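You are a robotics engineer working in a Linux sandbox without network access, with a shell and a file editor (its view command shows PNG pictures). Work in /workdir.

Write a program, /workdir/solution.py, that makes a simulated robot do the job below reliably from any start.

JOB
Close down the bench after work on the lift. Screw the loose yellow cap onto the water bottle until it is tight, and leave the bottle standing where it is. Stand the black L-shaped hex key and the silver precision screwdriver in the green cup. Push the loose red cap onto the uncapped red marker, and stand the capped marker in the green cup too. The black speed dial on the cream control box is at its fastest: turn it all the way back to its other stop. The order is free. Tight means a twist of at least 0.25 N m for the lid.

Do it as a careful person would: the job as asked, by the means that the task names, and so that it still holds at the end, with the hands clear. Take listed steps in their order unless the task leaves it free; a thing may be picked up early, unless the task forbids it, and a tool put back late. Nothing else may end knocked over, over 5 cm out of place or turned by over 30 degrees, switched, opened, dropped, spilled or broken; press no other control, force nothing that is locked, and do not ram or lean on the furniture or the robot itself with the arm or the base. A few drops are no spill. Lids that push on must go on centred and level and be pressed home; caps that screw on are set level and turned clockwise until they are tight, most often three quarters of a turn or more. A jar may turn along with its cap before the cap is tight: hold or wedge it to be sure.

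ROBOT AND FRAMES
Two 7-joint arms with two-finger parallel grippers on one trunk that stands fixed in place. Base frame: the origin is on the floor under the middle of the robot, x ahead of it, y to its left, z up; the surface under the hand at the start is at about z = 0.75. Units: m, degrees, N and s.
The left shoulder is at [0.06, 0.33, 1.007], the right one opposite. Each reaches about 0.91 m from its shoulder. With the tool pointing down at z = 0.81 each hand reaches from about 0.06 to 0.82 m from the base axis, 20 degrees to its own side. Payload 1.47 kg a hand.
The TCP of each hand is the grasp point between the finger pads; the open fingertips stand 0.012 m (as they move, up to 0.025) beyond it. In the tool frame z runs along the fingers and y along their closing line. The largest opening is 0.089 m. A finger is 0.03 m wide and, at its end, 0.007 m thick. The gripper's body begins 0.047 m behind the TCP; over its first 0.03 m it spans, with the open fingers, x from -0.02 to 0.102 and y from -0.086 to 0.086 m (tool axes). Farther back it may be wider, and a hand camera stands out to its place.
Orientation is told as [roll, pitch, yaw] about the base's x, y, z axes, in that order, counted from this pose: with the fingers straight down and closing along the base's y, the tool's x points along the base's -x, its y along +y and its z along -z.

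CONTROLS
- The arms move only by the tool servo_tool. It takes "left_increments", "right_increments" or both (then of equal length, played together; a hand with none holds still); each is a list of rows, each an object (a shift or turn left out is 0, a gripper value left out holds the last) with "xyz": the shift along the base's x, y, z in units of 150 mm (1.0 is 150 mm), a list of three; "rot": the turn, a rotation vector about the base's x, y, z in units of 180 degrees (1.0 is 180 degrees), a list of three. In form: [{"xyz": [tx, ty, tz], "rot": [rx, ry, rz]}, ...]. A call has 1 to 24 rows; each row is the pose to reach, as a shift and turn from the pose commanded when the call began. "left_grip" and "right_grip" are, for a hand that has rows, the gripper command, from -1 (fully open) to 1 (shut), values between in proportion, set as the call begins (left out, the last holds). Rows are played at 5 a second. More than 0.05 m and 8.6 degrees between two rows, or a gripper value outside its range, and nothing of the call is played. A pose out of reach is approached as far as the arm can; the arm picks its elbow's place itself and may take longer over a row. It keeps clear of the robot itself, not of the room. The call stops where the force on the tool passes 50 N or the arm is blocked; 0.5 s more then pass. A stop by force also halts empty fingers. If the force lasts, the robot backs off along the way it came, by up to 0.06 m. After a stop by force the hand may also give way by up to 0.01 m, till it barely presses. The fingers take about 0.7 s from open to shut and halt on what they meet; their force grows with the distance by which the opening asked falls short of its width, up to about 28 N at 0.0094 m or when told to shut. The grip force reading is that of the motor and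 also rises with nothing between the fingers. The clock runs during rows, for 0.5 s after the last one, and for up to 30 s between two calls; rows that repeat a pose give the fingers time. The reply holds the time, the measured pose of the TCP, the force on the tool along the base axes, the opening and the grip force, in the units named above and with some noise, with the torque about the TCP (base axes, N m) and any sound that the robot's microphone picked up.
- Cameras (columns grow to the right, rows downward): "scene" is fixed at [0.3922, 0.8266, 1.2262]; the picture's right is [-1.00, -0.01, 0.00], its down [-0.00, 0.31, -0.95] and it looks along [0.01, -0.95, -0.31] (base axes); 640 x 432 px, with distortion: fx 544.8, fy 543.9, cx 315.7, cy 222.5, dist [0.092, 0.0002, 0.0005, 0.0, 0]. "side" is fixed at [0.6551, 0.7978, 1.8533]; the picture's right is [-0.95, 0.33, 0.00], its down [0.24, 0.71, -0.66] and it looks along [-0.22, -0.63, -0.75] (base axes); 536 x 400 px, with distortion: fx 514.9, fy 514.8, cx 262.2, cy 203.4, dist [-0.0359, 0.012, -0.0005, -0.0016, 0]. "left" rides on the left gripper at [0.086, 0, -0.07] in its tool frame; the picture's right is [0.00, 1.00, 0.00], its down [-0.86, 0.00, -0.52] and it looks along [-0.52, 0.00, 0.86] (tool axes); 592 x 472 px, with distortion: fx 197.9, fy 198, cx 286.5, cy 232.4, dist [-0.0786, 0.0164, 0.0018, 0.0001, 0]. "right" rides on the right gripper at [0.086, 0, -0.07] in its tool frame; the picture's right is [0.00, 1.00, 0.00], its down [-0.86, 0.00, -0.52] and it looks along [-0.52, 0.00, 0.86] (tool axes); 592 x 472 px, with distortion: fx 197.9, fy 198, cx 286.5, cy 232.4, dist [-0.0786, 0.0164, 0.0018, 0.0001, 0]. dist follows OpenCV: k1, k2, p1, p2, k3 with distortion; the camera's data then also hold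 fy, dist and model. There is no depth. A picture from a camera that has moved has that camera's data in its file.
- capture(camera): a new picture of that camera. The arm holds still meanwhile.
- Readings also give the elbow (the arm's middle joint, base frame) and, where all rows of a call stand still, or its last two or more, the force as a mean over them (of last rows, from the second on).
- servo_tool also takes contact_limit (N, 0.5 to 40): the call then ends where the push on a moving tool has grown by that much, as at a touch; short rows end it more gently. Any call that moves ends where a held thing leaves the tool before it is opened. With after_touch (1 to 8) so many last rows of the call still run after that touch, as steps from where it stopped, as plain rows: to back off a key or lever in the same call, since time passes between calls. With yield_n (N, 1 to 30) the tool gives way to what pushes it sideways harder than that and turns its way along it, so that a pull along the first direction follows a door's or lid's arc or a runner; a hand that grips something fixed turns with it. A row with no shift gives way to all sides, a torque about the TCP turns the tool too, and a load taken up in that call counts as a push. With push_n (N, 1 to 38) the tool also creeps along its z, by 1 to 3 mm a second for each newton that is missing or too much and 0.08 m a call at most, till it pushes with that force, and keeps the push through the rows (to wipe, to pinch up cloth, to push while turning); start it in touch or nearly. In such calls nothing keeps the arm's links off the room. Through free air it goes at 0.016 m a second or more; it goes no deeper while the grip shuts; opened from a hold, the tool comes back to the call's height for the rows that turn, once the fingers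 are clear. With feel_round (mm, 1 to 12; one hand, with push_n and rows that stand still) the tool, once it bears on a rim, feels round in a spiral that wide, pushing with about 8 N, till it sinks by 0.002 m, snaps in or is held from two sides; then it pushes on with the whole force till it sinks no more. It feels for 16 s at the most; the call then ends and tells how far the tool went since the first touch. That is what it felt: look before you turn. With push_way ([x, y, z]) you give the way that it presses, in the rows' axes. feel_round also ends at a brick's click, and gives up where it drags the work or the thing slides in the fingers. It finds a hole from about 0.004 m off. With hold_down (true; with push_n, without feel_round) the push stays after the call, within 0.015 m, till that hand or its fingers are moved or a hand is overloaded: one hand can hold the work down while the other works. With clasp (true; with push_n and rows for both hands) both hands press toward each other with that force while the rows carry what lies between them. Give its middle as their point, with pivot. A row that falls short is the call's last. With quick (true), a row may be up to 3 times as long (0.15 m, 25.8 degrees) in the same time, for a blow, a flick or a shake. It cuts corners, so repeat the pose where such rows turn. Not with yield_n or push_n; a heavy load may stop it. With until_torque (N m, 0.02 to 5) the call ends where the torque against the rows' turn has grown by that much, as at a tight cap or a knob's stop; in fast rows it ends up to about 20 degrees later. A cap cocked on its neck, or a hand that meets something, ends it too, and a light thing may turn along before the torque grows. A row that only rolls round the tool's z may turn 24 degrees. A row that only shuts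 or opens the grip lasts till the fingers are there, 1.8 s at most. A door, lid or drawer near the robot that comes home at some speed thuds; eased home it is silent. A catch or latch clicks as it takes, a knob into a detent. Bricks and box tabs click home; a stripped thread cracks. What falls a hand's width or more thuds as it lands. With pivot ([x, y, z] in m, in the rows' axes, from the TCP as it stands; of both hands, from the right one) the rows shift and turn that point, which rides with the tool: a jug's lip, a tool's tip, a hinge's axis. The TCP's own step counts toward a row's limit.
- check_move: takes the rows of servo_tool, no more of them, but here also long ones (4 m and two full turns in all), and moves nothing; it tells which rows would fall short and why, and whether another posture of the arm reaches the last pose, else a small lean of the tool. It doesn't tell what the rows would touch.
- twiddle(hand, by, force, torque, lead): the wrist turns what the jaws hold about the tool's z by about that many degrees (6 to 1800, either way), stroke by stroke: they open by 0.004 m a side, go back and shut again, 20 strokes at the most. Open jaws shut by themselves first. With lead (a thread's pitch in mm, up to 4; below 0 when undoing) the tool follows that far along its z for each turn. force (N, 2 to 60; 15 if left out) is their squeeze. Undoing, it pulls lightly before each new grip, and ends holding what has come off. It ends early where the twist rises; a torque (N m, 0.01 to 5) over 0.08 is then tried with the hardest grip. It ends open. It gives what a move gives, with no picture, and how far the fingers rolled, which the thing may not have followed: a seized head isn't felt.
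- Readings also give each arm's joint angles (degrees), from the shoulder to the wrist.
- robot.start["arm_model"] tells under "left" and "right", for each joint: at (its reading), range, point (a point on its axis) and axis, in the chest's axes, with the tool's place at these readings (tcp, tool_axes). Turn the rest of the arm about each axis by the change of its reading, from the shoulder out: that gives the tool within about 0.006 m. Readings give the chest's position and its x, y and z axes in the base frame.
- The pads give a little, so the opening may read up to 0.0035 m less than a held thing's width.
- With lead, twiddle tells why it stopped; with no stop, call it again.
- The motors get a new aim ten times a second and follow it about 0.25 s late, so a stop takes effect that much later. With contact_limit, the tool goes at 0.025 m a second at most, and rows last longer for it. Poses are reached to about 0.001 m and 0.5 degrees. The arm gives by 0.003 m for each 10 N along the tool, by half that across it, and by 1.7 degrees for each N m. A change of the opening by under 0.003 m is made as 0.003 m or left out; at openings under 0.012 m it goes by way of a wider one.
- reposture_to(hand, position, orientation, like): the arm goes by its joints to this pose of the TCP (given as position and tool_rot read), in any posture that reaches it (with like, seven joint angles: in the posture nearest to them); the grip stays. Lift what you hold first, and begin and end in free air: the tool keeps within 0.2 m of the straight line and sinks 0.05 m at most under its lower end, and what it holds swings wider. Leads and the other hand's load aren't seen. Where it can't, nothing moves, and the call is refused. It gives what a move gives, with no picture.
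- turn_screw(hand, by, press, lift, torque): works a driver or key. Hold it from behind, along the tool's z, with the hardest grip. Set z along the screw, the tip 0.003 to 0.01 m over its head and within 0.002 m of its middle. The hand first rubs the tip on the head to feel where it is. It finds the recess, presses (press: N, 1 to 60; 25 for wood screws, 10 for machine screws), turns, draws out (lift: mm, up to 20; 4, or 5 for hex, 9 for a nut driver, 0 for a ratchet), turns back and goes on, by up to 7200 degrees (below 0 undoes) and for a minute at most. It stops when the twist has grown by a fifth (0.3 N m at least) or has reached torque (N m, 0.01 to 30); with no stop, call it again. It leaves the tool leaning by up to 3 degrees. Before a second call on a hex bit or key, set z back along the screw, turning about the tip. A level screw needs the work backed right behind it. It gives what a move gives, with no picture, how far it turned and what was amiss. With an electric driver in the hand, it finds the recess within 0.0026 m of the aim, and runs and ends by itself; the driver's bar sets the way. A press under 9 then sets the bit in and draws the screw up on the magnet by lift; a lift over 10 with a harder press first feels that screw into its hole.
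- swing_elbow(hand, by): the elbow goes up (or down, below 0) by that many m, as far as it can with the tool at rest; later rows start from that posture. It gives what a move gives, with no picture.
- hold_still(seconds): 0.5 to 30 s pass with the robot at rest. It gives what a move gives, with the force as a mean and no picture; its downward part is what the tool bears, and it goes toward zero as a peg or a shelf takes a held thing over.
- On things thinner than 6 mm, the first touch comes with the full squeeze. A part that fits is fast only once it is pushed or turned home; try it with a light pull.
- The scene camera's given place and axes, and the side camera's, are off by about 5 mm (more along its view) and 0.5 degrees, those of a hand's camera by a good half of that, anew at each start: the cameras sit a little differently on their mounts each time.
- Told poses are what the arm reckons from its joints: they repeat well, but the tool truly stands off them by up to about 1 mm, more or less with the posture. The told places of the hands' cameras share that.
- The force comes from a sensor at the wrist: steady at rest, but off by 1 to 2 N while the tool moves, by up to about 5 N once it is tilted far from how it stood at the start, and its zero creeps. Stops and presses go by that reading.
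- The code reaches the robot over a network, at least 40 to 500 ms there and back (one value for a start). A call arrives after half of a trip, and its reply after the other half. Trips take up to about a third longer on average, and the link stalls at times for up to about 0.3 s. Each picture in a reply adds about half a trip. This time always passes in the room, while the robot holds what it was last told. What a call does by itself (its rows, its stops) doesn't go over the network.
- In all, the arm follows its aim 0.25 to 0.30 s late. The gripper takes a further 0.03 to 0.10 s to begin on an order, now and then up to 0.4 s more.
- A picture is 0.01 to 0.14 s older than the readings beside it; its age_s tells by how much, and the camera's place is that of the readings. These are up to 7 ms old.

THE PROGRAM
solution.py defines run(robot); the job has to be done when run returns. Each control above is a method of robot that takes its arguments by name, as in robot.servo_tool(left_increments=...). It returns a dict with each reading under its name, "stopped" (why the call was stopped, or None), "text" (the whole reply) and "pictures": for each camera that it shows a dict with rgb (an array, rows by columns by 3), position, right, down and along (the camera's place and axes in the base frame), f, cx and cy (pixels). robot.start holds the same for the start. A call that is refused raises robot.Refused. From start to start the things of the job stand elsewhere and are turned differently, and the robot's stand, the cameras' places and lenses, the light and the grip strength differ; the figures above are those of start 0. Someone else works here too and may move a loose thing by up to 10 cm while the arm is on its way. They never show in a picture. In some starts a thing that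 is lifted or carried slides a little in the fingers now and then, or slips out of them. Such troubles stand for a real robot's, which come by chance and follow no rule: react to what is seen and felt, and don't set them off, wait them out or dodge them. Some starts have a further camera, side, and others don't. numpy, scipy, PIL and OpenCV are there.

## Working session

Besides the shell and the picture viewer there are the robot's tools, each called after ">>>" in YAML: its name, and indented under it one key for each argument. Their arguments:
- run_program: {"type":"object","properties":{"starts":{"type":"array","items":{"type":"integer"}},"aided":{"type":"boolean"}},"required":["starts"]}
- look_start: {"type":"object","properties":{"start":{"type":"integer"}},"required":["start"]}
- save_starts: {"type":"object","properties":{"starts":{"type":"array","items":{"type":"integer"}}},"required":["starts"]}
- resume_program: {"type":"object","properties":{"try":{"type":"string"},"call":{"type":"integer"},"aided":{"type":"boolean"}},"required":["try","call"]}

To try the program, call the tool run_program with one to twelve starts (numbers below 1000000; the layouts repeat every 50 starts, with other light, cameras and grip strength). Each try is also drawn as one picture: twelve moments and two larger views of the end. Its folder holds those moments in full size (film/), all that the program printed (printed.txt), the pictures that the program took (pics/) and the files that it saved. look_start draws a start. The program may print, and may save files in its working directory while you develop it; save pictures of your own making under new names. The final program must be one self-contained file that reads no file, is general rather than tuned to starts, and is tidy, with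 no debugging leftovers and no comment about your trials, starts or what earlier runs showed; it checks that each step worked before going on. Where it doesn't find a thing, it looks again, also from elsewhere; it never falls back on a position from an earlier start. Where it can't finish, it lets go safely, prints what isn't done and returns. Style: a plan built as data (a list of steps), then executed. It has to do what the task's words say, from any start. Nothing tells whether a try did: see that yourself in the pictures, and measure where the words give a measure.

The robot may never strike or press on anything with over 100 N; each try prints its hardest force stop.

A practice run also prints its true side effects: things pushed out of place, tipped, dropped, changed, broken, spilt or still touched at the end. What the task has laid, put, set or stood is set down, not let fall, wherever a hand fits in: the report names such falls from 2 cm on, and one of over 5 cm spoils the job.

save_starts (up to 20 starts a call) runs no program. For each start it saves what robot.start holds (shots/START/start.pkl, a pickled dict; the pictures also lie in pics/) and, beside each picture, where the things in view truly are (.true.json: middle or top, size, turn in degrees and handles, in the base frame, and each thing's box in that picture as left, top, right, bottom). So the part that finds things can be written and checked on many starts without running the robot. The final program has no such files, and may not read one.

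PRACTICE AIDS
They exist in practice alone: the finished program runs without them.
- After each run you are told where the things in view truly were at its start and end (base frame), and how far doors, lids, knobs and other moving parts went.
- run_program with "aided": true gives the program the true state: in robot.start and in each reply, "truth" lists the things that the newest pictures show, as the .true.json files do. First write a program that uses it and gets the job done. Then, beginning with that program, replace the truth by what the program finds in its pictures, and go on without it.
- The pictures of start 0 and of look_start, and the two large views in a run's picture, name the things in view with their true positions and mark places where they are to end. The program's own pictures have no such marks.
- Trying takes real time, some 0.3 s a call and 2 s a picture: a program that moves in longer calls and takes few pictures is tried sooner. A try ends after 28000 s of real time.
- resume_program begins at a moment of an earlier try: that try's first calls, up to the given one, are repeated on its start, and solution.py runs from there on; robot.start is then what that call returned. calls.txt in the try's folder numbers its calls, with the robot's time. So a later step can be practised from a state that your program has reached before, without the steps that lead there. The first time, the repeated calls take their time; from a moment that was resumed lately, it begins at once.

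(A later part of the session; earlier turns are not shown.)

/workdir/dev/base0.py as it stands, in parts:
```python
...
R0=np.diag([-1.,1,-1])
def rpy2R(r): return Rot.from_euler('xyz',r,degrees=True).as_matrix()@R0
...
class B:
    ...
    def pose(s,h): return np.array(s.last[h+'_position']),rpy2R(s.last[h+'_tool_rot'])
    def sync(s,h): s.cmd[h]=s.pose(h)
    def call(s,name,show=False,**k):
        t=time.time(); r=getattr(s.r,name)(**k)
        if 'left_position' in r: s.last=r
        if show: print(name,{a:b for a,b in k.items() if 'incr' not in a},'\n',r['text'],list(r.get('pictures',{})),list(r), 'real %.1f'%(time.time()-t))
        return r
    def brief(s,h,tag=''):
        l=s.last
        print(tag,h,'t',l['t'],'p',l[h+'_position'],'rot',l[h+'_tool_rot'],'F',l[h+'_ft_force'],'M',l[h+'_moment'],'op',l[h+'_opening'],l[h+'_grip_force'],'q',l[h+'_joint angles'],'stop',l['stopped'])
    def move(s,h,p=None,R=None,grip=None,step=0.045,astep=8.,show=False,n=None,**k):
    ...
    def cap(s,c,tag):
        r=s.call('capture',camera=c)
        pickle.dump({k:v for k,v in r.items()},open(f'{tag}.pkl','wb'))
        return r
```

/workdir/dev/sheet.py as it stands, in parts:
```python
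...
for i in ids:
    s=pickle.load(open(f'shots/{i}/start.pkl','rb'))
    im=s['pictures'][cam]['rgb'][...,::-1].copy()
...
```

>>> run_program:
  starts: [0]
  aided: true

```text
start 0: the program ran to its end; ended at 50 s after 33 calls; force stops 0; side effects: none; picture: runs/003_start0/film.png
truly, at the start (base frame, m): water bottle middle [0.534, -0.026, 0.856], turned 8.0 degrees; hex key middle [0.342, 0.097, 0.752], turned 86.0 degrees; plastic cup middle [0.439, -0.018, 0.8], turned 14.0 degrees; permanent marker middle [0.449, 0.1, 0.759], turned -90.0 degrees; precision screwdriver middle [0.409, -0.152, 0.759], turned -161.0 degrees; speed dial middle [0.742, 0.097, 0.804], turned to 70.0 degrees (shut 0.0, open 70.0); marker cap middle [0.37, 0.261, 0.773], turned -90.0 degrees; usb stick middle [0.614, -0.017, 0.754], turned -20.0 degrees; lid middle [0.65, -0.1, 0.756], turned -90.0 degrees
truly, at the end (base frame, m): water bottle middle [0.534, -0.026, 0.856], turned 8.0 degrees; hex key middle [0.342, 0.097, 0.752], turned 86.0 degrees; plastic cup middle [0.439, -0.018, 0.8], turned 14.0 degrees; permanent marker middle [0.449, 0.1, 0.759], turned -90.0 degrees; precision screwdriver middle [0.409, -0.152, 0.759], turned -161.0 degrees; speed dial middle [0.742, 0.097, 0.804], turned to 70.0 degrees (shut 0.0, open 70.0); marker cap middle [0.37, 0.261, 0.773], turned -90.0 degrees; network plug middle [0.434, -0.558, 0.762], turned -174.0 degrees; ctrl key middle [0.43, -0.601, 0.774], slid to -0.0 (shut 0.0, open 0.002); shift key middle [0.449, -0.608, 0.774], slid to -0.0 (shut 0.0, open 0.002); caps key middle [0.467, -0.601, 0.774], slid to -0.0 (shut 0.0, open 0.002); fn key middle [0.432, -0.622, 0.774], slid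 to -0.0 (shut 0.0, open 0.002); tab key middle [0.485, -0.597, 0.774], slid to -0.0 (shut 0.0, open 0.002); backtick key middle [0.503, -0.59, 0.774], slid to -0.0 (shut 0.0, open 0.002); super key middle [0.434, -0.64, 0.774], slid to -0.0 (shut 0.0, open 0.002); a key middle [0.47, -0.627, 0.774], slid to -0.0 (shut 0.0, open 0.002)
truly, parts that move: speed dial turns from 0 (shut) to 70 (open) degrees: 70 at the start, 70 to 70 on the way, 70 at the end; ctrl key slides from 0 (shut) to 2 (open) mm: -0 at the start, -0 to -0 on the way, -0 at the end; shift key slides from 0 (shut) to 2 (open) mm: -0 at the start, -0 to -0 on the way, -0 at the end; caps key slides from 0 (shut) to 2 (open) mm: -0 at the start, -0 to -0 on the way, -0 at the end; tab key slides from 0 (shut) to 2 (open) mm: -0 at the start, -0 to -0 on the way, -0 at the end; fn key slides from 0 (shut) to 2 (open) mm: -0 at the start, -0 to -0 on the way, -0 at the end; backtick key slides from 0 (shut) to 2 (open) mm: -0 at the start, -0 to -0 on the way, -0 at the end; esc key slides from 0 (shut) to 2 (open) mm: -0 at the start, -0 to -0 on the way, -0 at the end
 0.752], 'size': [0.095, 0.036, 0.005], 'yaw': 86.0, 'tilt': 0, 'foot_top_z': [0.75, 0.755], 'handles': [[0.356, 0.086, 0.752]]}, {'name': 'plastic cup', 'centre': [0.439, -0.018, 0.8], 'size': [0.074, 0.072, 0.1], 'yaw': 14.0, 'tilt': 0, 'foot_top_z': [0.75, 0.85]}, {'name': 'permanent marker', 'centre': [0.449, 0.1, 0.759], 'size': [0.018, 0.018, 0.118], 'yaw': -90.0, 'tilt': 90, 'foot_top_z': [0.748, 0.769]}, {'name': 'precision screwdriver', 'centre': [0.409, -0.152, 0.759], 'size': [0.166, 0.018, 0.018], 'yaw': -161.0, 'tilt': 1, 'foot_top_z': [0.748, 0.769]}, {'name': 'speed dial', 'centre': [0.742, 0.097, 0.804], 'handles': [[0.742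, 0.097, 0.81]], 'moves': 'turns', 'axis': [0.0, 0.0, -1.0], 'pivot': [0.742, 0.097, 0.796], 'now': 70.0, 'shut_open': [0.0, 70.0]}, {'name': 'marker cap', 'centre': [0.37, 0.261, 0.773], 'size': [0.02, 0.018, 0.046], 'yaw': -90.0, 'tilt': 0, 'foot_top_z': [0.75, 0.796]}, {'name': 'network plug', 'centre': [0.434, -0.558, 0.762], 'size': [0.014, 0.011, 0.044], 'yaw': -174.0, 'tilt': 90, 'foot_top_z': [0.757, 0.768]}, {'name': 'ctrl key', 'centre': [0.43, -0.601, 0.774], 'handles': [[0.43, -0.601, 0.775]], 'moves': 'slides', 'axis': [0.0, 0.0, -1.0], 'now': -0.0, 'shut_open': [0.0, 0.002]}, {'name': 'shift key', 'centre': [0.449, -0.608, 0.774], 'handles': [[0.449, -0.608, 0.775]], 'moves': 'slides', 'axis': [0.0, 0.0, -1.0], 'now': -0.0, 'shut_open': [0.0, 0.002]}, {'name': 'caps key', 'centre': [0.467, -0.601, 0.774], 'handles': [[0.467, -0.601, 0.775]], 'moves': 'slides', 'axis': [0.0, 0.0, -1.0], 'now': -0.0, 'shut_open': [0.0, 0.002]}, {'name': 'fn key', 'centre': [0.432, -0.622, 0.774], 'handles': [[0.432, -0.622, 0.775]], 'moves': 'slides', 'axis': [0.0, 0.0, -1.0], 'now': -0.0, 'shut_open': [0.0, 0.002]}, {'name': 'tab key', 'centre': [0.485, -0.597, 0.774], 'handles': [[0.485, -0.597, 0.775]], 'moves': 'slides', 'axis': [0.0, 0.0, -1.0], 'now': -0.0, 'shut_open': [0.0, 0.002]}, {'name': 'backtick key', 'centre': [0.503, -0.59, 0.774], 'handles': [[0.503, -0.59, 0.775]], 'moves': 'slides', 'axis': [0.0, 0.0, -1.0], 'now': -0.0, 'shut_open': [0.0, 0.002]}, {'name': 'super key', 'centre': [0.434, -0.64, 0.774], 'handles': [[0.434, -0.64, 0.775]], 'moves': 'slides', 'axis': [0.0, 0.0, -1.0], 'now': -0.0, 'shut_open': [0.0, 0.002]}, {'name': 'a key', 'centre': [0.47, -0.627, 0.774], 'handles': [[0.47, -0.627, 0.775]], 'moves': 'slides', 'axis': [0.0, 0.0, -1.0], 'now':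 -0.0, 'shut_open': [0.0, 0.002]}], 'pictures': {}}
```

```bash
cd /workdir; ls runs/003_start0 runs/003_start0/*/; cut -c1-330 runs/003_start0/printed.txt | grep -v -E "^(chest|right_|left_)" ; head -12 runs/003_start0/calls.txt | cut -c1-200
```

```text
runs/003_start0:
bottle.pkl
calls.txt
dial.pkl
driver.pkl
film
film.png
lid.pkl
marker.pkl
mcap.pkl
pics
printed.txt
shut.pkl
solution.py

runs/003_start0/film/:
00_0s.png
01_6s.png
02_12s.png
03_12s.png
04_17s.png
05_23s.png
06_28s.png
07_34s.png
08_40s.png
09_40s.png
10_46s.png
11_50s.png

runs/003_start0/pics/:
000_left.json
000_left.png
000_right.json
000_right.png
000_scene.json
000_scene.png
000_side.json
000_side.png
005_left.json
005_left.png
010_left.json
010_left.png
015_left.json
015_left.png
022_right.json
022_right.png
027_right.json
027_right.png
032_right.json
032_right.png
040_right.json
040_right.png
['water bottle', 'hex key', 'plastic cup', 'permanent marker', 'precision screwdriver', 'speed dial', 'marker cap', 'usb stick', 'lid']
servo_tool {} 
 t: 4.3
left joints allow a turn about the tool's z of: [80.0, -350.0]
mcap left t 6.3 p [0.4196, 0.2611, 0.8199] rot [0.0, 0.2, 0.0] F [0.2, 0.4, 0.0] M [-0.06, 0.02, 0.0] op 0.0887 0.0 q [48.8, -5.3, -38.5, 149.1, -5.7, 35.3, -164.9] stop None
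  cmd [0.42  0.261 0.82 ]
taken ['stopped', 'text', 'taken', 'truth', 'pictures']
marker left t 11.7 p [0.4984, 0.13, 0.8304] rot [0.1, 0.2, 0.0] F [-0.2, -0.1, -0.4] M [0.0, -0.03, 0.01] op 0.0887 0.1 q [51.2, 15.2, -27.4, 124.2, 10.2, 42.8, -162.9] stop None
  cmd [0.499 0.13  0.83 ]
dial left t 17.5 p [0.6791, 0.1096, 0.8598] rot [-0.2, -0.1, 0.0] F [0.0, 0.1, 0.0] M [-0.02, -0.02, 0.0] op 0.0887 0.0 q [38.3, 46.7, -29.3, 71.9, 22.9, 66.9, -172.1] stop None
  cmd [0.792 0.097 0.86 ]
lid right t 28.1 p [0.6777, -0.1159, 0.803] rot [0.1, 0.1, 0.0] F [-0.3, -0.2, 0.0] M [0.02, -0.05, 0.01] op 0.0887 0.0 q [36.8, 49.7, -26.2, 75.7, 23.0, 59.9, -172.9] stop None
  cmd [ 0.7 -0.1  0.8]
driver right t 34.1 p [0.4374, -0.1876, 0.8334] rot [-0.3, 0.0, 0.0] F [-0.4, 0.1, 0.2] M [-0.01, -0.07, 0.01] op 0.0887 0.2 q [51.9, 0.3, -31.1, 141.2, -0.2, 38.6, -159.1] stop None
  cmd [ 0.459 -0.172  0.83 ]
bottle right t 39.6 p [0.5622, -0.0418, 1.0031] rot [0.1, -0.1, 0.0] F [-0.5, -0.2, 0.2] M [0.02, -0.07, 0.01] op 0.0887 0.1 q [50.4, 22.3, -26.0, 84.3, 9.9, 75.6, -156.3] stop None
  cmd [ 0.584 -0.026  1.   ]
grip0 right t 46.2 p [0.328, -0.3663, 1.1031] rot [0.1, 0.0, 0.0] F [-0.2, -0.1, -0.3] M [0.02, -0.03, 0.01] op 0.0448 0.0 q [41.4, -48.6, -28.2, 127.3, -20.8, 97.1, -160.9] stop None
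grip0.5 right t 47.2 p [0.328, -0.3662, 1.1031] rot [0.1, 0.0, 0.1] F [-0.3, -0.1, -0.3] M [0.02, -0.04, 0.01] op 0.022 0.0 q [41.4, -48.6, -28.2, 127.3, -20.8, 97.1, -160.9] stop None
grip0.8 right t 48.3 p [0.328, -0.3662, 1.1031] rot [0.1, 0.0, 0.1] F [-0.2, -0.1, -0.2] M [0.0, -0.03, 0.01] op 0.008 0.1 q [41.4, -48.6, -28.2, 127.3, -20.8, 97.1, -160.9] stop None
grip1 right t 49.4 p [0.328, -0.3663, 1.1031] rot [0.1, 0.0, 0.1] F [-0.2, 0.0, -0.2] M [0.0, -0.03, 0.01] op 0.0 22.4 q [41.4, -48.6, -28.2, 127.3, -20.8, 97.1, -160.9] stop None
check_move {} 
 right hand would fall short: row 2 (row 2: joint 7 at its end (1 is at the shoulder); short by 0.393 m and 0.0 degrees; no clear posture reaches the last pose from here) [] ['stopped', 'text', 'right hand would fall short', 'truth', 'pictures'] real 0.4
{'stopped': None, 'text': 'right hand would fall short: row 2 (row 2: joint 7 at its end (1 is at the shoulder); short by 0.393 m and 0.0 degrees; no clear posture reaches the last pose from here)', 'right hand would fall short': 'row 2 (row 2: joint 7 at its end (1 is at the shoulder); short by 0.393 m and 0.0 degrees; no clear
1 2.7 s servo_tool
2 4.3 s servo_tool
3 6.3 s servo_tool
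4 6.4 s capture
5 8.4 s servo_tool
6 9.9 s servo_tool
7 11.7 s servo_tool
8 11.8 s capture
9 13.6 s servo_tool
10 15.5 s servo_tool
11 17.5 s servo_tool
12 17.6 s capture
```

```bash
cd /workdir; cat > dev/mont.py <<'E'
import sys,cv2,numpy as np
# usage: mont.py out ncols scale file[:x0,y0,x1,y1] ...
out,n,sc=sys.argv[1],int(sys.argv[2]),float(sys.argv[3]); ims=[]
for a in sys.argv[4:]:
    f,_,c=a.partition(':'); im=cv2.imread(f)
    if c:
        x0,y0,x1,y1=map(int,c.split(',')); im=im[y0:y1,x0:x1]
    im=cv2.resize(im,None,fx=sc,fy=sc,interpolation=cv2.INTER_CUBIC if sc>1 else cv2.INTER_AREA)
    cv2.putText(im,f.split('/')[-1][:-4],(3,14),0,0.5,(0,0,255),1); ims.append(im)
H=max(i.shape[0] for i in ims); W=max(i.shape[1] for i in ims)
ims=[cv2.copyMakeBorder(i,0,H-i.shape[0],0,W-i.shape[1],0) for i in ims]
while len(ims)%n: ims.append(ims[0]*0)
cv2.imwrite(out,np.vstack([np.hstack(ims[k:k+n]) for k in range(0,len(ims),n)]))
E
P=runs/003_start0/pics; python3 dev/mont.py dev/m.png 3 1 $P/005_left.png $P/010_left.png $P/015_left.png $P/022_right.png $P/027_right.png $P/032_right.png; grep -n -A22 "^ t: 4.3" runs/003_start0/printed.txt | cut -c1-200
```

```text
3: t: 4.3
4-left_position: [0.4201, 0.2616, 1.0495]
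5-left_tool_rot: [0.0, 0.2, 0.0]
6-left_ft_force: [-0.2, -0.2, -0.2]
7-left_moment: [0.02, -0.03, 0.0]
8-left_opening: 0.0887
9-left_grip_force: 0.0
10-left_joint angles: [47.0, -25.7, -29.4, 124.5, -12.4, 78.6, -157.4]
11-left_elbow: [0.02, 0.4102, 1.2909]
12-right_position: [0.3509, -0.3496, 1.1003]
13-right_tool_rot: [0.2, -0.1, -0.2]
14-right_ft_force: [-0.3, -0.1, 0.1]
15-right_moment: [0.01, -0.05, 0.01]
16-right_opening: 0.0887
17-right_grip_force: 0.0
18-right_joint angles: [42.7, -43.7, -28.9, 125.7, -19.5, 93.8, -160.3]
19-right_elbow: [-0.047, -0.4639, 1.2501]
20-left joints allow a turn about the tool's z of: [80.0, -350.0]
21-chest position: [-0.0001, -0.0001, 1.0069]
22-chest axes: [[1.0, 0.0, 0.0], [0.0, 1.0, 0.0], [0.0, 0.0, 1.0]] [] ['stopped', 'text', 't', 'left_position', 'left_tool_rot', 'left_ft_force', 'left_moment', 'left_opening', 'left_grip_force', 'lef
23-mcap left t 6.3 p [0.4196, 0.2611, 0.8199] rot [0.0, 0.2, 0.0] F [0.2, 0.4, 0.0] M [-0.06, 0.02, 0.0] op 0.0887 0.0 q [48.8, -5.3, -38.5, 149.1, -5.7, 35.3, -164.9] stop None
24-  cmd [0.42  0.261 0.82 ]
25-taken ['stopped', 'text', 'taken', 'truth', 'pictures']
```

View /workdir/dev/m.png

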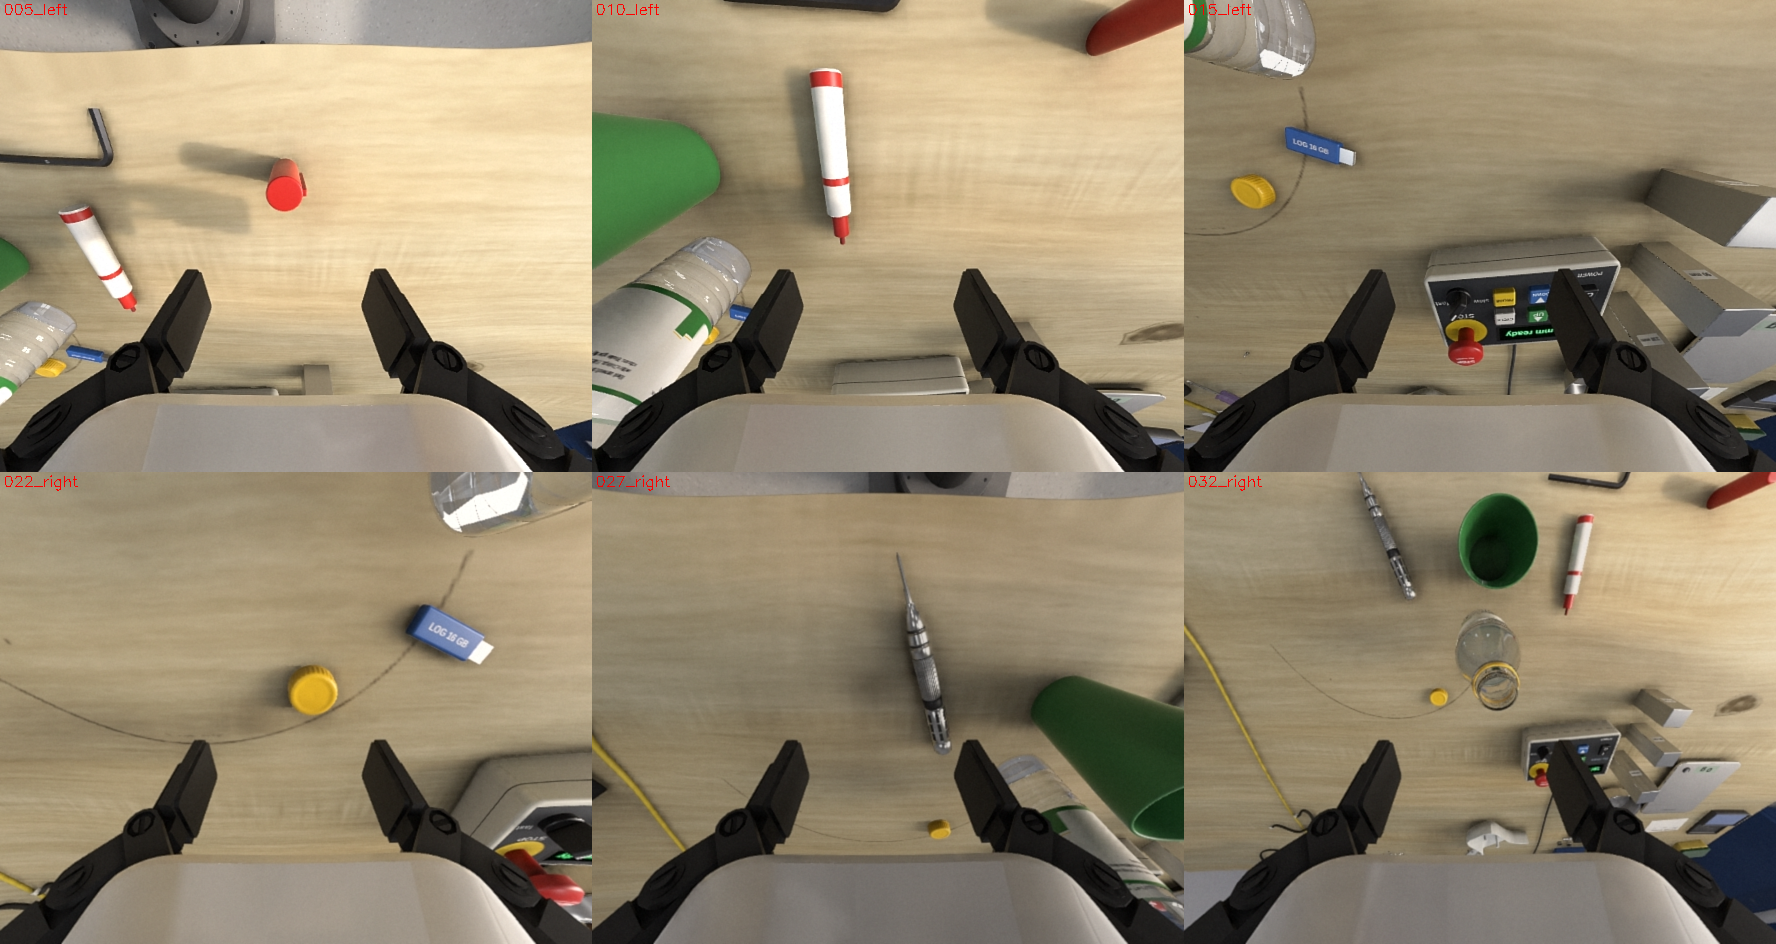

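```bash
cd /workdir; cat > dev/kin.py <<'E'
import numpy as np, cv2
from scipy.spatial.transform import Rotation as Rot
def proj(c,P):
    P=np.asarray(P,float).reshape(-1,3)-c['position']
    z=P@c['along']; x=P@c['right']/z; y=P@c['down']/z
    k1,k2,p1,p2,k3=c['dist']; r2=x*x+y*y; d=1+r2*(k1+r2*(k2+r2*k3))
    return np.stack([c['f']*(x*d+2*p1*x*y+p2*(r2+2*x*x))+c['cx'],c['fy']*(y*d+p1*(r2+2*y*y)+2*p2*x*y)+c['cy']],1)
E
cat > dev/v1.py <<'E'
import pickle,sys,cv2,numpy as np
sys.path.insert(0,'dev')
from kin import *; from base0 import *
ims=[]
for i,h in((21,'left'),(12,'right'),(0,'left'),(24,'left'),(1,'right')):
    s=pickle.load(open(f'shots/{i}/start.pkl','rb')); c=s['pictures']['scene']
    p=np.array(s[h+'_position']); R=rpy2R(s[h+'_tool_rot'])
    # rectified view in the tool plane facing the camera
    v=R.T@(c['position']-p); ax=1 if abs(v[0])>abs(v[1]) else 0
    a,z=np.meshgrid(np.arange(-0.13,0.13,0.0007),np.arange(-0.25,0.04,0.0007))
    P=np.zeros(a.shape+(3,)); P[...,ax]=a; P[...,2]=z
    uv=proj(c,P.reshape(-1,3)@R.T+p).reshape(a.shape+(2,)).astype(np.float32)
    im=cv2.remap(c['rgb'][...,::-1].copy(),uv[...,0],uv[...,1],cv2.INTER_CUBIC)
    im=np.clip(255*(im/255.)**0.7,0,255).astype(np.uint8)
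    for g in np.arange(-0.12,0.121,0.02):
        for gz in np.arange(-0.24,0.04,0.02):
            cv2.circle(im,(int((g+0.13)/0.0007),int((gz+0.25)/0.0007)),2 if abs(g)<1e-6 or abs(gz)<1e-6 else 1,(0,0,255),-1)
    cv2.putText(im,'%d axis %s'%(i,'xy'[ax]),(5,15),0,0.5,(0,255,0)); ims.append(im)
cv2.imwrite('dev/m.png',np.hstack(ims))
for i in range(0,30,5):
    s=pickle.load(open(f'shots/{i}/start.pkl','rb'))
    for h in('left','right'):
        c=s['pictures'][h];p=np.array(s[h+'_position']); R=rpy2R(s[h+'_tool_rot'])
        print(i,h,(R.T@(c['position']-p)).round(4),(R.T@c['along']).round(3),(R.T@c['right']).round(3),c['f'],c['cx'],c['cy'],c['dist'])
E
python3 dev/v1.py
```

```text
0 left [ 0.0864  0.0007 -0.0697] [-0.516 -0.001  0.857] [-0.001  1.     0.   ] 197.9 286.5 232.4 [-0.0786  0.0164  0.0018  0.0001  0.    ]
0 right [ 0.0866 -0.0005 -0.0703] [-0.516 -0.002  0.857] [-0.001  1.     0.001] 197.9 286.5 232.4 [-0.0786  0.0164  0.0018  0.0001  0.    ]
5 left [ 0.0855  0.0002 -0.0699] [-0.516 -0.     0.856] [-0.001  1.    -0.   ] 197.9 286.5 232.4 [-0.0786  0.0164  0.0018  0.0001  0.    ]
5 right [ 0.0865  0.0003 -0.0702] [-0.517 -0.001  0.856] [-0.001  1.     0.   ] 197.9 286.5 232.4 [-0.0786  0.0164  0.0018  0.0001  0.    ]
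10 left [ 0.0871  0.0004 -0.0697] [-0.518  0.002  0.856] [-0.001  1.    -0.003] 197.9 286.5 232.4 [-0.0786  0.0164  0.0018  0.0001  0.    ]
10 right [ 0.086  -0.0004 -0.0703] [-0.517  0.001  0.856] [-0.     1.    -0.002] 197.9 286.5 232.4 [-0.0786  0.0164  0.0018  0.0001  0.    ]
15 left [ 0.0866 -0.0007 -0.0697] [-0.516  0.001  0.856] [ 0.001  1.    -0.001] 197.9 286.5 232.4 [-0.0786  0.0164  0.0018  0.0001  0.    ]
15 right [ 0.0859  0.0004 -0.0702] [-0.516  0.002  0.857] [ 0.002  1.    -0.001] 197.9 286.5 232.4 [-0.0786  0.0164  0.0018  0.0001  0.    ]
20 left [ 0.0864  0.0003 -0.069 ] [-0.517  0.     0.856] [-0.002  1.    -0.001] 197.9 286.5 232.4 [-0.0786  0.0164  0.0018  0.0001  0.    ]
20 right [ 0.0868  0.0001 -0.0703] [-0.517  0.     0.856] [-0.001  1.    -0.001] 197.9 286.5 232.4 [-0.0786  0.0164  0.0018  0.0001  0.    ]
25 left [ 0.086   0.0006 -0.0698] [-0.518  0.     0.855] [0.001 1.    0.   ] 197.9 286.5 232.4 [-0.0786  0.0164  0.0018  0.0001  0.    ]
25 right [ 0.0868 -0.0001 -0.0702] [-0.518 -0.     0.855] [0.001 1.    0.001] 197.9 286.5 232.4 [-0.0786  0.0164  0.0018  0.0001  0.    ]
```

View /workdir/dev/m.png

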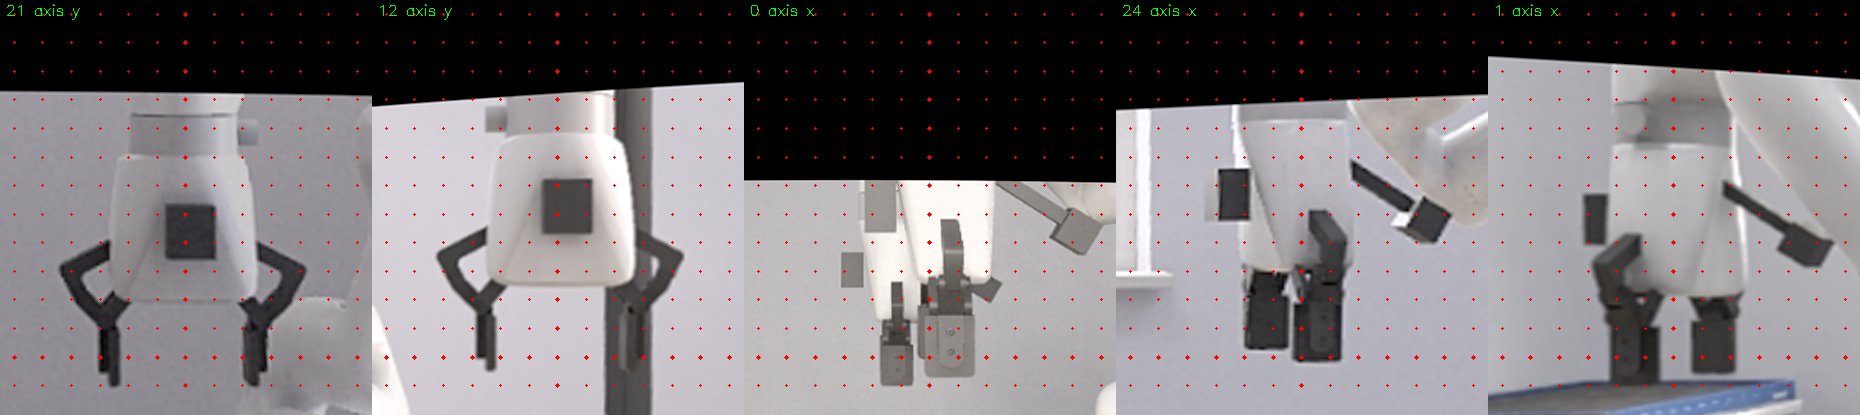

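```bash
cd /workdir; cat >> dev/base0.py <<'E'
class Chain:
    def __init__(s,start,h):
        m=start['arm_model'][h]; c=np.array(start['chest position'])
        s.at=np.radians(m['at']); s.lim=np.radians(m['range']); s.pt=np.array(m['point'])+c
        s.ax=np.array(m['axis']); s.ax/=np.linalg.norm(s.ax,axis=1)[:,None]
        s.tcp=np.array(m['tcp'])+c; s.R=Rot.from_matrix(np.array(m['tool_axes']).T).as_matrix()
        s.K=np.array([np.cross(np.eye(3),a) for a in s.ax]); s.KK=s.K@s.K
    def fk(s,q):
        q=np.atleast_2d(q); n=len(q); R=np.tile(np.eye(3),(n,1,1)); t=np.zeros((n,3)); P=[];A=[]
        for j in range(7):
            P.append(R@s.pt[j]+t); A.append(R@s.ax[j]); d=(q[:,j]-s.at[j])[:,None,None]
            R=R@(np.eye(3)+np.sin(d)*s.K[j]+(1-np.cos(d))*s.KK[j]); t=P[-1]-R@s.pt[j]
        return R@s.tcp+t,R@s.R,np.stack(P,1),np.stack(A,1)
    def ik(s,p,R,q0,it=60,q3=None):
        q=np.array(np.broadcast_to(q0,(len(p),7)))
        for i in range(it):
            x,Rc,P,A=s.fk(q)
            e=np.hstack([p-x,0.3*Rot.from_matrix(R@Rc.transpose(0,2,1)).as_rotvec()])
            J=np.concatenate([np.cross(A,x[:,None]-P),0.3*A],2).transpose(0,2,1)
            if q3 is not None:
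                J=np.concatenate([J,np.tile(0.05*np.eye(7)[2],(len(p),1,1))],1); e=np.hstack([e,0.05*(q3-q[:,2:3])])
            Jt=J.transpose(0,2,1)
            dq=np.linalg.solve(Jt@J+2e-4*np.eye(7),Jt@e[...,None])[...,0]
            dq*=np.minimum(1,0.4/np.abs(dq).max(1,keepdims=True).clip(1e-9))
            q=np.clip(q+dq,s.lim[:,0],s.lim[:,1])
        return q,np.linalg.norm(e[:,:6],axis=1)
def tilted(yaw,tilt): return Rot.from_euler('z',yaw,degrees=True).as_matrix()@Rot.from_euler('y',tilt,degrees=True).as_matrix()@R0
E
cat dev/base0.py - > solution.py <<'E'
def run(robot):
    b=B(robot)
    T={t['name']:t for t in robot.start['truth']}
    ch=Chain(robot.start,'left')
    def go(h,p,R,tag=''):
        b.move(h,p,R); x,Rm=b.pose(h); l=b.last
        print(tag,'t',l['t'],np.round(p,3),'err %.4f %.1f'%(np.linalg.norm(x-p),np.degrees(Rot.from_matrix(Rm@R.T).magnitude())),l[h+'_joint angles'],l[h+'_elbow'],l[h+'_ft_force'],l['stopped'],[v for k,v in l.items() if 'allow' in k])
        if np.linalg.norm(x-p)>0.003: b.sync(h); print(l['text'][-300:])
    go('right',[0.35,-0.4,1.12],tilted(-120,0))
    for yaw in (60,120,180,240,300,180): go('left',[0.42,0.2,1.1],tilted(yaw,0),'yaw%d'%yaw)
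    go('left',[0.6,0.3,1.0],tilted(180,0)); go('left',[0.35,0.35,0.95],tilted(180,0)); go('left',[0.42,0.2,1.1],tilted(180,0))
    for yaw,t in((180,45),(180,80),(135,80),(90,80),(60,80),(90,45),(45,45),(0,45),(90,0),(270,45),(270,80),(180,-45),(90,-45),(180,0)):
        if yaw==270 and t==45: go('left',[0.42,0.2,1.1],tilted(180,0))
        go('left',[0.45,0.15,1.08],tilted(yaw,t),'y%d t%d'%(yaw,t))
    r=b.call('swing_elbow',hand='left',by=0.03); b.brief('left','swing'); b.sync('left')
    go('left',[0.5,0.15,1.08],tilted(180,0)); go('left',[0.45,0.25,1.08],tilted(180,0))
    d=np.array(T['speed dial']['centre'])
    for yaw,t,off in((180,20,[-0.09,0,0.06]),(150,40,[-0.06,0.035,0.05]),(180,70,[-0.07,0,0.03])):
        go('left',d+off+[0,0,0.1],tilted(yaw,t)); go('left',d+off,tilted(yaw,t)); b.cap('left','dial%d'%t); go('left',d+off+[0,0,0.1],tilted(yaw,t))
    go('left',[0.45,0.35,1.0],tilted(180,0))
    go('left',[0.45,0.35,0.80],tilted(180,0))
    for g in(-1,0,0.6,1):
        b.move('left',grip=g); b.cap('left','f%s'%g)
        b.move('left',[0.45,0.35,0.755],contact_limit=3); b.brief('left','touch %s'%g)
        b.move('left',[0.45,0.35,0.80])
    print(b.last['text'])
E
```

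```text
(no output)
```

>>> run_program:
  starts: [0]
  aided: true

```text
start 0: the program ran to its end; ended at 92 s after 58 calls; force stops 0; side effects: none; picture: runs/004_start0/film.png
truly, at the start (base frame, m): water bottle middle [0.534, -0.026, 0.856], turned 8.0 degrees; hex key middle [0.342, 0.097, 0.752], turned 86.0 degrees; plastic cup middle [0.439, -0.018, 0.8], turned 14.0 degrees; permanent marker middle [0.449, 0.1, 0.759], turned -90.0 degrees; precision screwdriver middle [0.409, -0.152, 0.759], turned -161.0 degrees; speed dial middle [0.742, 0.097, 0.804], turned to 70.0 degrees (shut 0.0, open 70.0); marker cap middle [0.37, 0.261, 0.773], turned -90.0 degrees; usb stick middle [0.614, -0.017, 0.754], turned -20.0 degrees; lid middle [0.65, -0.1, 0.756], turned -90.0 degrees
truly, at the end (base frame, m): water bottle middle [0.534, -0.026, 0.856], turned 8.0 degrees; hex key middle [0.342, 0.097, 0.752], turned 86.0 degrees; plastic cup middle [0.439, -0.018, 0.8], turned 14.0 degrees; permanent marker middle [0.449, 0.1, 0.759], turned -90.0 degrees; precision screwdriver middle [0.409, -0.152, 0.759], turned -161.0 degrees; speed dial middle [0.742, 0.097, 0.804], turned to 70.0 degrees (shut 0.0, open 70.0); marker cap middle [0.37, 0.261, 0.773], turned -90.0 degrees; short test block middle [0.65, 0.3, 0.787], turned -93.0 degrees; middle test block middle [0.73, 0.315, 0.795], turned -88.0 degrees; power switch middle [0.742, 0.218, 0.798], turned to 20.0 degrees (shut 0.0, open 20.0); down button middle [0.738, 0.173, 0.798], slid to -0.0 (shut 0.0, open 0.003); probe button middle [0.741, 0.14, 0.798], slid to -0.0 (shut 0.0, open 0.003); up button middle [0.766, 0.176, 0.798], slid to -0.0 (shut 0.0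, open 0.003); tall test block middle [0.81, 0.3, 0.805], turned -82.0 degrees; jog box middle [0.778, 0.161, 0.773], turned -84.0 degrees; cycle button middle [0.77, 0.143, 0.798], slid to -0.0 (shut 0.0, open 0.003)
truly, parts that move: speed dial turns from 0 (shut) to 70 (open) degrees: 70 at the start, 70 to 70 on the way, 70 at the end; ctrl key slides from 0 (shut) to 2 (open) mm: -0 at the start, -0 to -0 on the way, -0 at the end; shift key slides from 0 (shut) to 2 (open) mm: -0 at the start, -0 to -0 on the way, -0 at the end; caps key slides from 0 (shut) to 2 (open) mm: -0 at the start, -0 to -0 on the way, -0 at the end; fn key slides from 0 (shut) to 2 (open) mm: -0 at the start, -0 to -0 on the way, -0 at the end; tab key slides from 0 (shut) to 2 (open) mm: -0 at the start, -0 to -0 on the way, -0 at the end; backtick key slides from 0 (shut) to 2 (open) mm: -0 at the start, -0 to -0 on the way, -0 at the end; esc key slides from 0 (shut) to 2 (open) mm: -0 at the start, -0 to -0 on the way, -0 at the end
.04, 1.025] [-0.1, 0.1, -0.4] None [[330.0, -190.0]]
 t 72.2 [0.45 0.35 1.  ] err 0.0004 0.5 [-126.0, -46.9, 84.1, 100.5, -132.9, -87.1, 132.1] [0.2258, 0.191, 1.2111] [0.0, 0.1, -0.8] None [[340.0, -50.0]]
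 t 74.7 [0.45 0.35 0.8 ] err 0.0013 0.3 [-130.9, -55.4, 103.2, 118.0, -117.0, -64.5, 121.3] [0.261, 0.1759, 1.1642] [-0.1, 0.1, -0.1] None [[340.0, -60.0]]
touch -1 left t 78.3 p [0.4504, 0.3498, 0.7625] rot [0.1, 0.1, 179.8] F [-0.3, -1.0, 1.3] M [0.09, -0.04, 0.01] op 0.0887 0.2 q [-133.0, -58.1, 107.7, 119.1, -112.4, -61.2, 118.5] stop stopped in row 2 (left hand): the force on the tool changed by as much as was asked; the commanded pose now lies on the row's line, as far along as the tool got
touch 0 left t 82.8 p [0.4498, 0.3507, 0.7736] rot [0.2, 0.2, 179.8] F [-0.5, -0.5, 1.3] M [0.05, -0.02, 0.01] op 0.0448 0.1 q [-132.1, -58.0, 105.7, 119.2, -113.0, -62.7, 118.7] stop stopped in row 2 (left hand): the force on the tool changed by as much as was asked; the commanded pose now lies on the row's line, as far along as the tool got
touch 0.6 left t 86.9 p [0.4499, 0.3496, 0.7752] rot [0.2, 0.2, 179.9] F [-0.7, -0.3, 0.9] M [0.04, -0.03, 0.0] op 0.0181 0.1 q [-131.7, -58.4, 105.1, 119.2, -112.7, -63.4, 118.6] stop stopped in row 2 (left hand): the force on the tool changed by as much as was asked; the commanded pose now lies on the row's line, as far along as the tool got
touch 1 left t 91.1 p [0.45, 0.3505, 0.7745] rot [0.2, 0.3, 179.9] F [0.1, 0.4, 0.4] M [-0.04, -0.01, 0.0] op 0.0 22.5 q [-131.7, -58.9, 104.9, 119.3, -112.1, -63.7, 118.2] stop stopped in row 2 (left hand): the force on the tool changed by as much as was asked; the commanded pose now lies on the row's line, as far along as the tool got
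t: 91.9
left_position: [0.4501, 0.3491, 0.7999]
left_tool_rot: [0.2, 0.4, 179.9]
left_ft_force: [-0.2, 0.1, -0.2]
left_moment: [-0.02, -0.03, -0.01]
left_opening: 0.0
left_grip_force: 22.7
left_joint angles: [-129.9, -57.6, 101.5, 118.7, -114.7, -66.1, 119.9]
left_elbow: [0.262, 0.1691, 1.1551]
right_position: [0.3499, -0.4001, 1.1199]
right_tool_rot: [0.0, 0.2, -120.1]
right_ft_force: [-0.2, -0.3, 0.4]
right_moment: [0.04, -0.03, 0.01]
right_opening: 0.0887
right_grip_force: 0.1
right_joint angles: [14.2, -36.1, -18.1, 121.8, -10.4, 92.8, -61.0]
right_elbow: [-0.064, -0.378, 1.2731]
left joints allow a turn about the tool's z of: [340.0, -60.0]
chest position: [-0.0001, -0.0001, 1.0069]
chest axes: [[1.0, 0.0, 0.0], [0.0, 1.0, 0.0], [0.0, 0.0, 1.0]]
```

```bash
cd /workdir; head -52 runs/004_start0/printed.txt | grep -v -E "^(chest|right_|left_|[a-z_]*_[a-z]*:)" | cut -c1-230; P=runs/004_start0/pics; ls $P | grep png | tr '\n' ' '; python3 dev/mont.py dev/m.png 3 1 $(ls $P/*_left.png | sed -n '2,7p')
```

```text
 t 3.7 [ 0.35 -0.4   1.12] err 0.0002 0.4 [14.2, -36.1, -18.1, 121.7, -10.4, 92.8, -60.9] [-0.0639, -0.378, 1.273] [-0.5, -0.1, 0.4] None [[330.0, -190.0]]
yaw60 t 6.0 [0.42 0.2  1.1 ] err 0.0004 0.2 [37.5, -18.8, -14.3, 113.5, -4.7, 84.8, -95.5] [0.031, 0.3678, 1.3011] [-0.1, 0.1, 0.1] None [[140.0, -280.0]]
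yaw120 t 8.2 [0.42 0.2  1.1 ] err 0.0004 0.1 [28.3, -18.3, -6.8, 113.5, -2.3, 84.7, -37.9] [0.026, 0.3559, 1.3019] [-0.1, 0.1, 0.2] None [[200.0, -220.0]]
yaw180 t 10.5 [0.42 0.2  1.1 ] err 0.0006 0.2 [19.4, -18.0, 0.4, 113.5, 0.1, 84.8, 19.9] [0.0209, 0.343, 1.3019] [-0.3, 0.0, 0.0] None [[260.0, -160.0]]
yaw240 t 12.8 [0.42 0.2  1.1 ] err 0.0003 0.1 [10.6, -18.4, 7.6, 113.6, 2.4, 84.6, 77.5] [0.016, 0.3309, 1.301] [-0.3, -0.1, 0.3] None [[320.0, -100.0]]
yaw300 t 15.0 [0.42 0.2  1.1 ] err 0.0006 0.1 [4.4, -18.8, 12.7, 113.6, 4.0, 84.6, 135.9] [0.0129, 0.3222, 1.301] [0.1, 0.1, 0.1] None [[360.0, -40.0]]
yaw180 t 18.9 [0.42 0.2  1.1 ] err 0.0006 0.1 [19.8, -18.0, 0.0, 113.4, 0.1, 84.7, 19.9] [0.0221, 0.3441, 1.3019] [-0.1, -0.1, 0.2] None [[260.0, -160.0]]
 t 20.8 [0.6 0.3 1. ] err 0.0006 0.1 [11.1, 13.0, -9.0, 95.5, 2.2, 71.8, 1.6] [0.176, 0.316, 1.2809] [-0.3, -0.1, -0.3] None [[180.0, -180.0]]
 t 23.5 [0.35 0.35 0.95] err 0.0011 0.1 [8.7, -36.0, -11.2, 151.0, -7.2, 64.7, 2.7] [-0.0679, 0.36, 1.2739] [0.2, 0.0, -0.1] None [[240.0, -250.0]]
 t 25.9 [0.42 0.2  1.1 ] err 0.0013 0.1 [16.2, -18.4, 2.8, 113.7, 0.9, 84.5, 18.9] [0.018, 0.3388, 1.302] [0.0, 0.1, -0.1] None [[200.0, -160.0]]
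y180 t45 t 28.7 [0.45 0.15 1.08] err 0.0003 0.2 [9.2, -38.6, 19.7, 148.6, -17.3, 29.0, 41.5] [-0.085, 0.3361, 1.2671] [-0.2, -0.1, -0.1] None [[250.0, -190.0]]
y180 t80 t 30.4 [0.45 0.15 1.08] err 0.0006 0.1 [-30.7, -66.8, 56.3, 168.1, -22.5, -20.7, 70.6] [-0.139, 0.1609, 1.1489] [-0.3, 0.3, -0.6] None [[100.0, -200.0]]
y135 t80 t 32.2 [0.45 0.15 1.08] err 0.0002 0.2 [-62.6, -20.3, 53.0, 158.0, -60.0, -75.0, 38.5] [0.0638, 0.2471, 1.293] [-0.4, -0.2, -0.2] None [[230.0, -140.0]]
y90 t80 t 34.1 [0.45 0.15 1.08] err 0.0008 0.3 [-50.4, 30.2, 49.2, 112.9, -118.3, -72.4, 51.6] [0.203, 0.4411, 1.2431] [-0.1, 0.6, -0.7] None [[270.0, -130.0]]
y60 t80 t 35.6 [0.45 0.15 1.08] err 0.0004 0.2 [-26.5, 50.4, 44.3, 76.1, -138.4, -94.7, 66.4] [0.2999, 0.4091, 1.1649] [-0.2, 0.0, -0.3] None [[270.0, -110.0]]
y90 t45 t 37.7 [0.45 0.15 1.08] err 0.0003 0.2 [-31.7, 15.2, 37.1, 95.8, -142.0, -72.2, 82.1] [0.1759, 0.3651, 1.2791] [-0.1, 0.1, 0.1] None [[280.0, -90.0]]
y45 t45 t 39.6 [0.45 0.15 1.08] err 0.0011 9.4 [-22.5, 46.9, 62.0, 62.8, -175.4, -94.5, 85.7] [0.2909, 0.3751, 1.1889] [0.1, -0.1, -0.2] None [[260.0, -90.0]]
y0 t45 t 40.4 [0.45 0.15 1.08] err 0.0021 54.0 [-22.3, 47.0, 61.9, 62.9, -175.4, -94.7, 85.3] [0.2909, 0.3751, 1.1889] [-0.1, 0.0, 0.1] None [[260.0, -90.0]]
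y90 t0 t 43.9 [0.45 0.15 1.08] err 0.0014 54.1 [-67.4, -44.4, 69.2, 102.5, -152.4, -59.4, 131.5] [0.0321, 0.1341, 1.229] [0.1, 0.1, -0.2] None [[320.0, -70.0]]
 t 46.1 [0.42 0.2  1.1 ] err 0.0215 38.2 [-99.5, -60.2, 76.5, 75.9, -153.1, -94.9, 175.5] [0.1508, 0.094, 1.1628] [0.3, 0.1, -0.1] None [[360.0, 0.0]]
left joints allow a turn about the tool's z of: [360.0, 0.0]
y270 t45 t 47.0 [0.45 0.15 1.08] err 0.0408 79.8 [-98.7, -60.6, 75.8, 77.1, -152.9, -94.2, 176.1] [0.1481, 0.0919, 1.1621] [-0.2, 0.0, -0.1] None [[360.0, 0.0]]
87
left joints allow a turn about the tool's z of: [360.0, 0.0]
y270 t80 t 48.1 [0.45 0.15 1.08] err 0.0402 82.3 [-98.8, -65.7, 70.2, 78.5, -148.8, -94.7, 175.3] [0.149, 0.0809, 1.1441] [0.1, -0.1, 0.3] None [[360.0, 0.0]]
87
left joints allow a turn about the tool's z of: [360.0, 0.0]
y180 t-45 t 49.0 [0.45 0.15 1.08] err 0.0403 69.1 [-99.3, -65.3, 70.5, 78.1, -148.6, -95.3, 175.0] [0.1511, 0.083, 1.145] [0.0, 0.2, -0.1] None [[360.0, 0.0]]
87
left joints allow a turn about the tool's z of: [360.0, 0.0]
y90 t-45 t 50.6 [0.45 0.15 1.08] err 0.0285 72.1 [-105.2, -45.5, 107.2, 68.4, -175.7, -94.7, 168.5] [0.1659, 0.131, 1.2009] [0.1, -0.1, -0.1] None [[340.0, -10.0]]

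000_left.png 000_right.png 000_scene.png 000_side.png 040_left.png 045_left.png 050_left.png 056_left.png 061_left.png 065_left.png 070_left.png 
```

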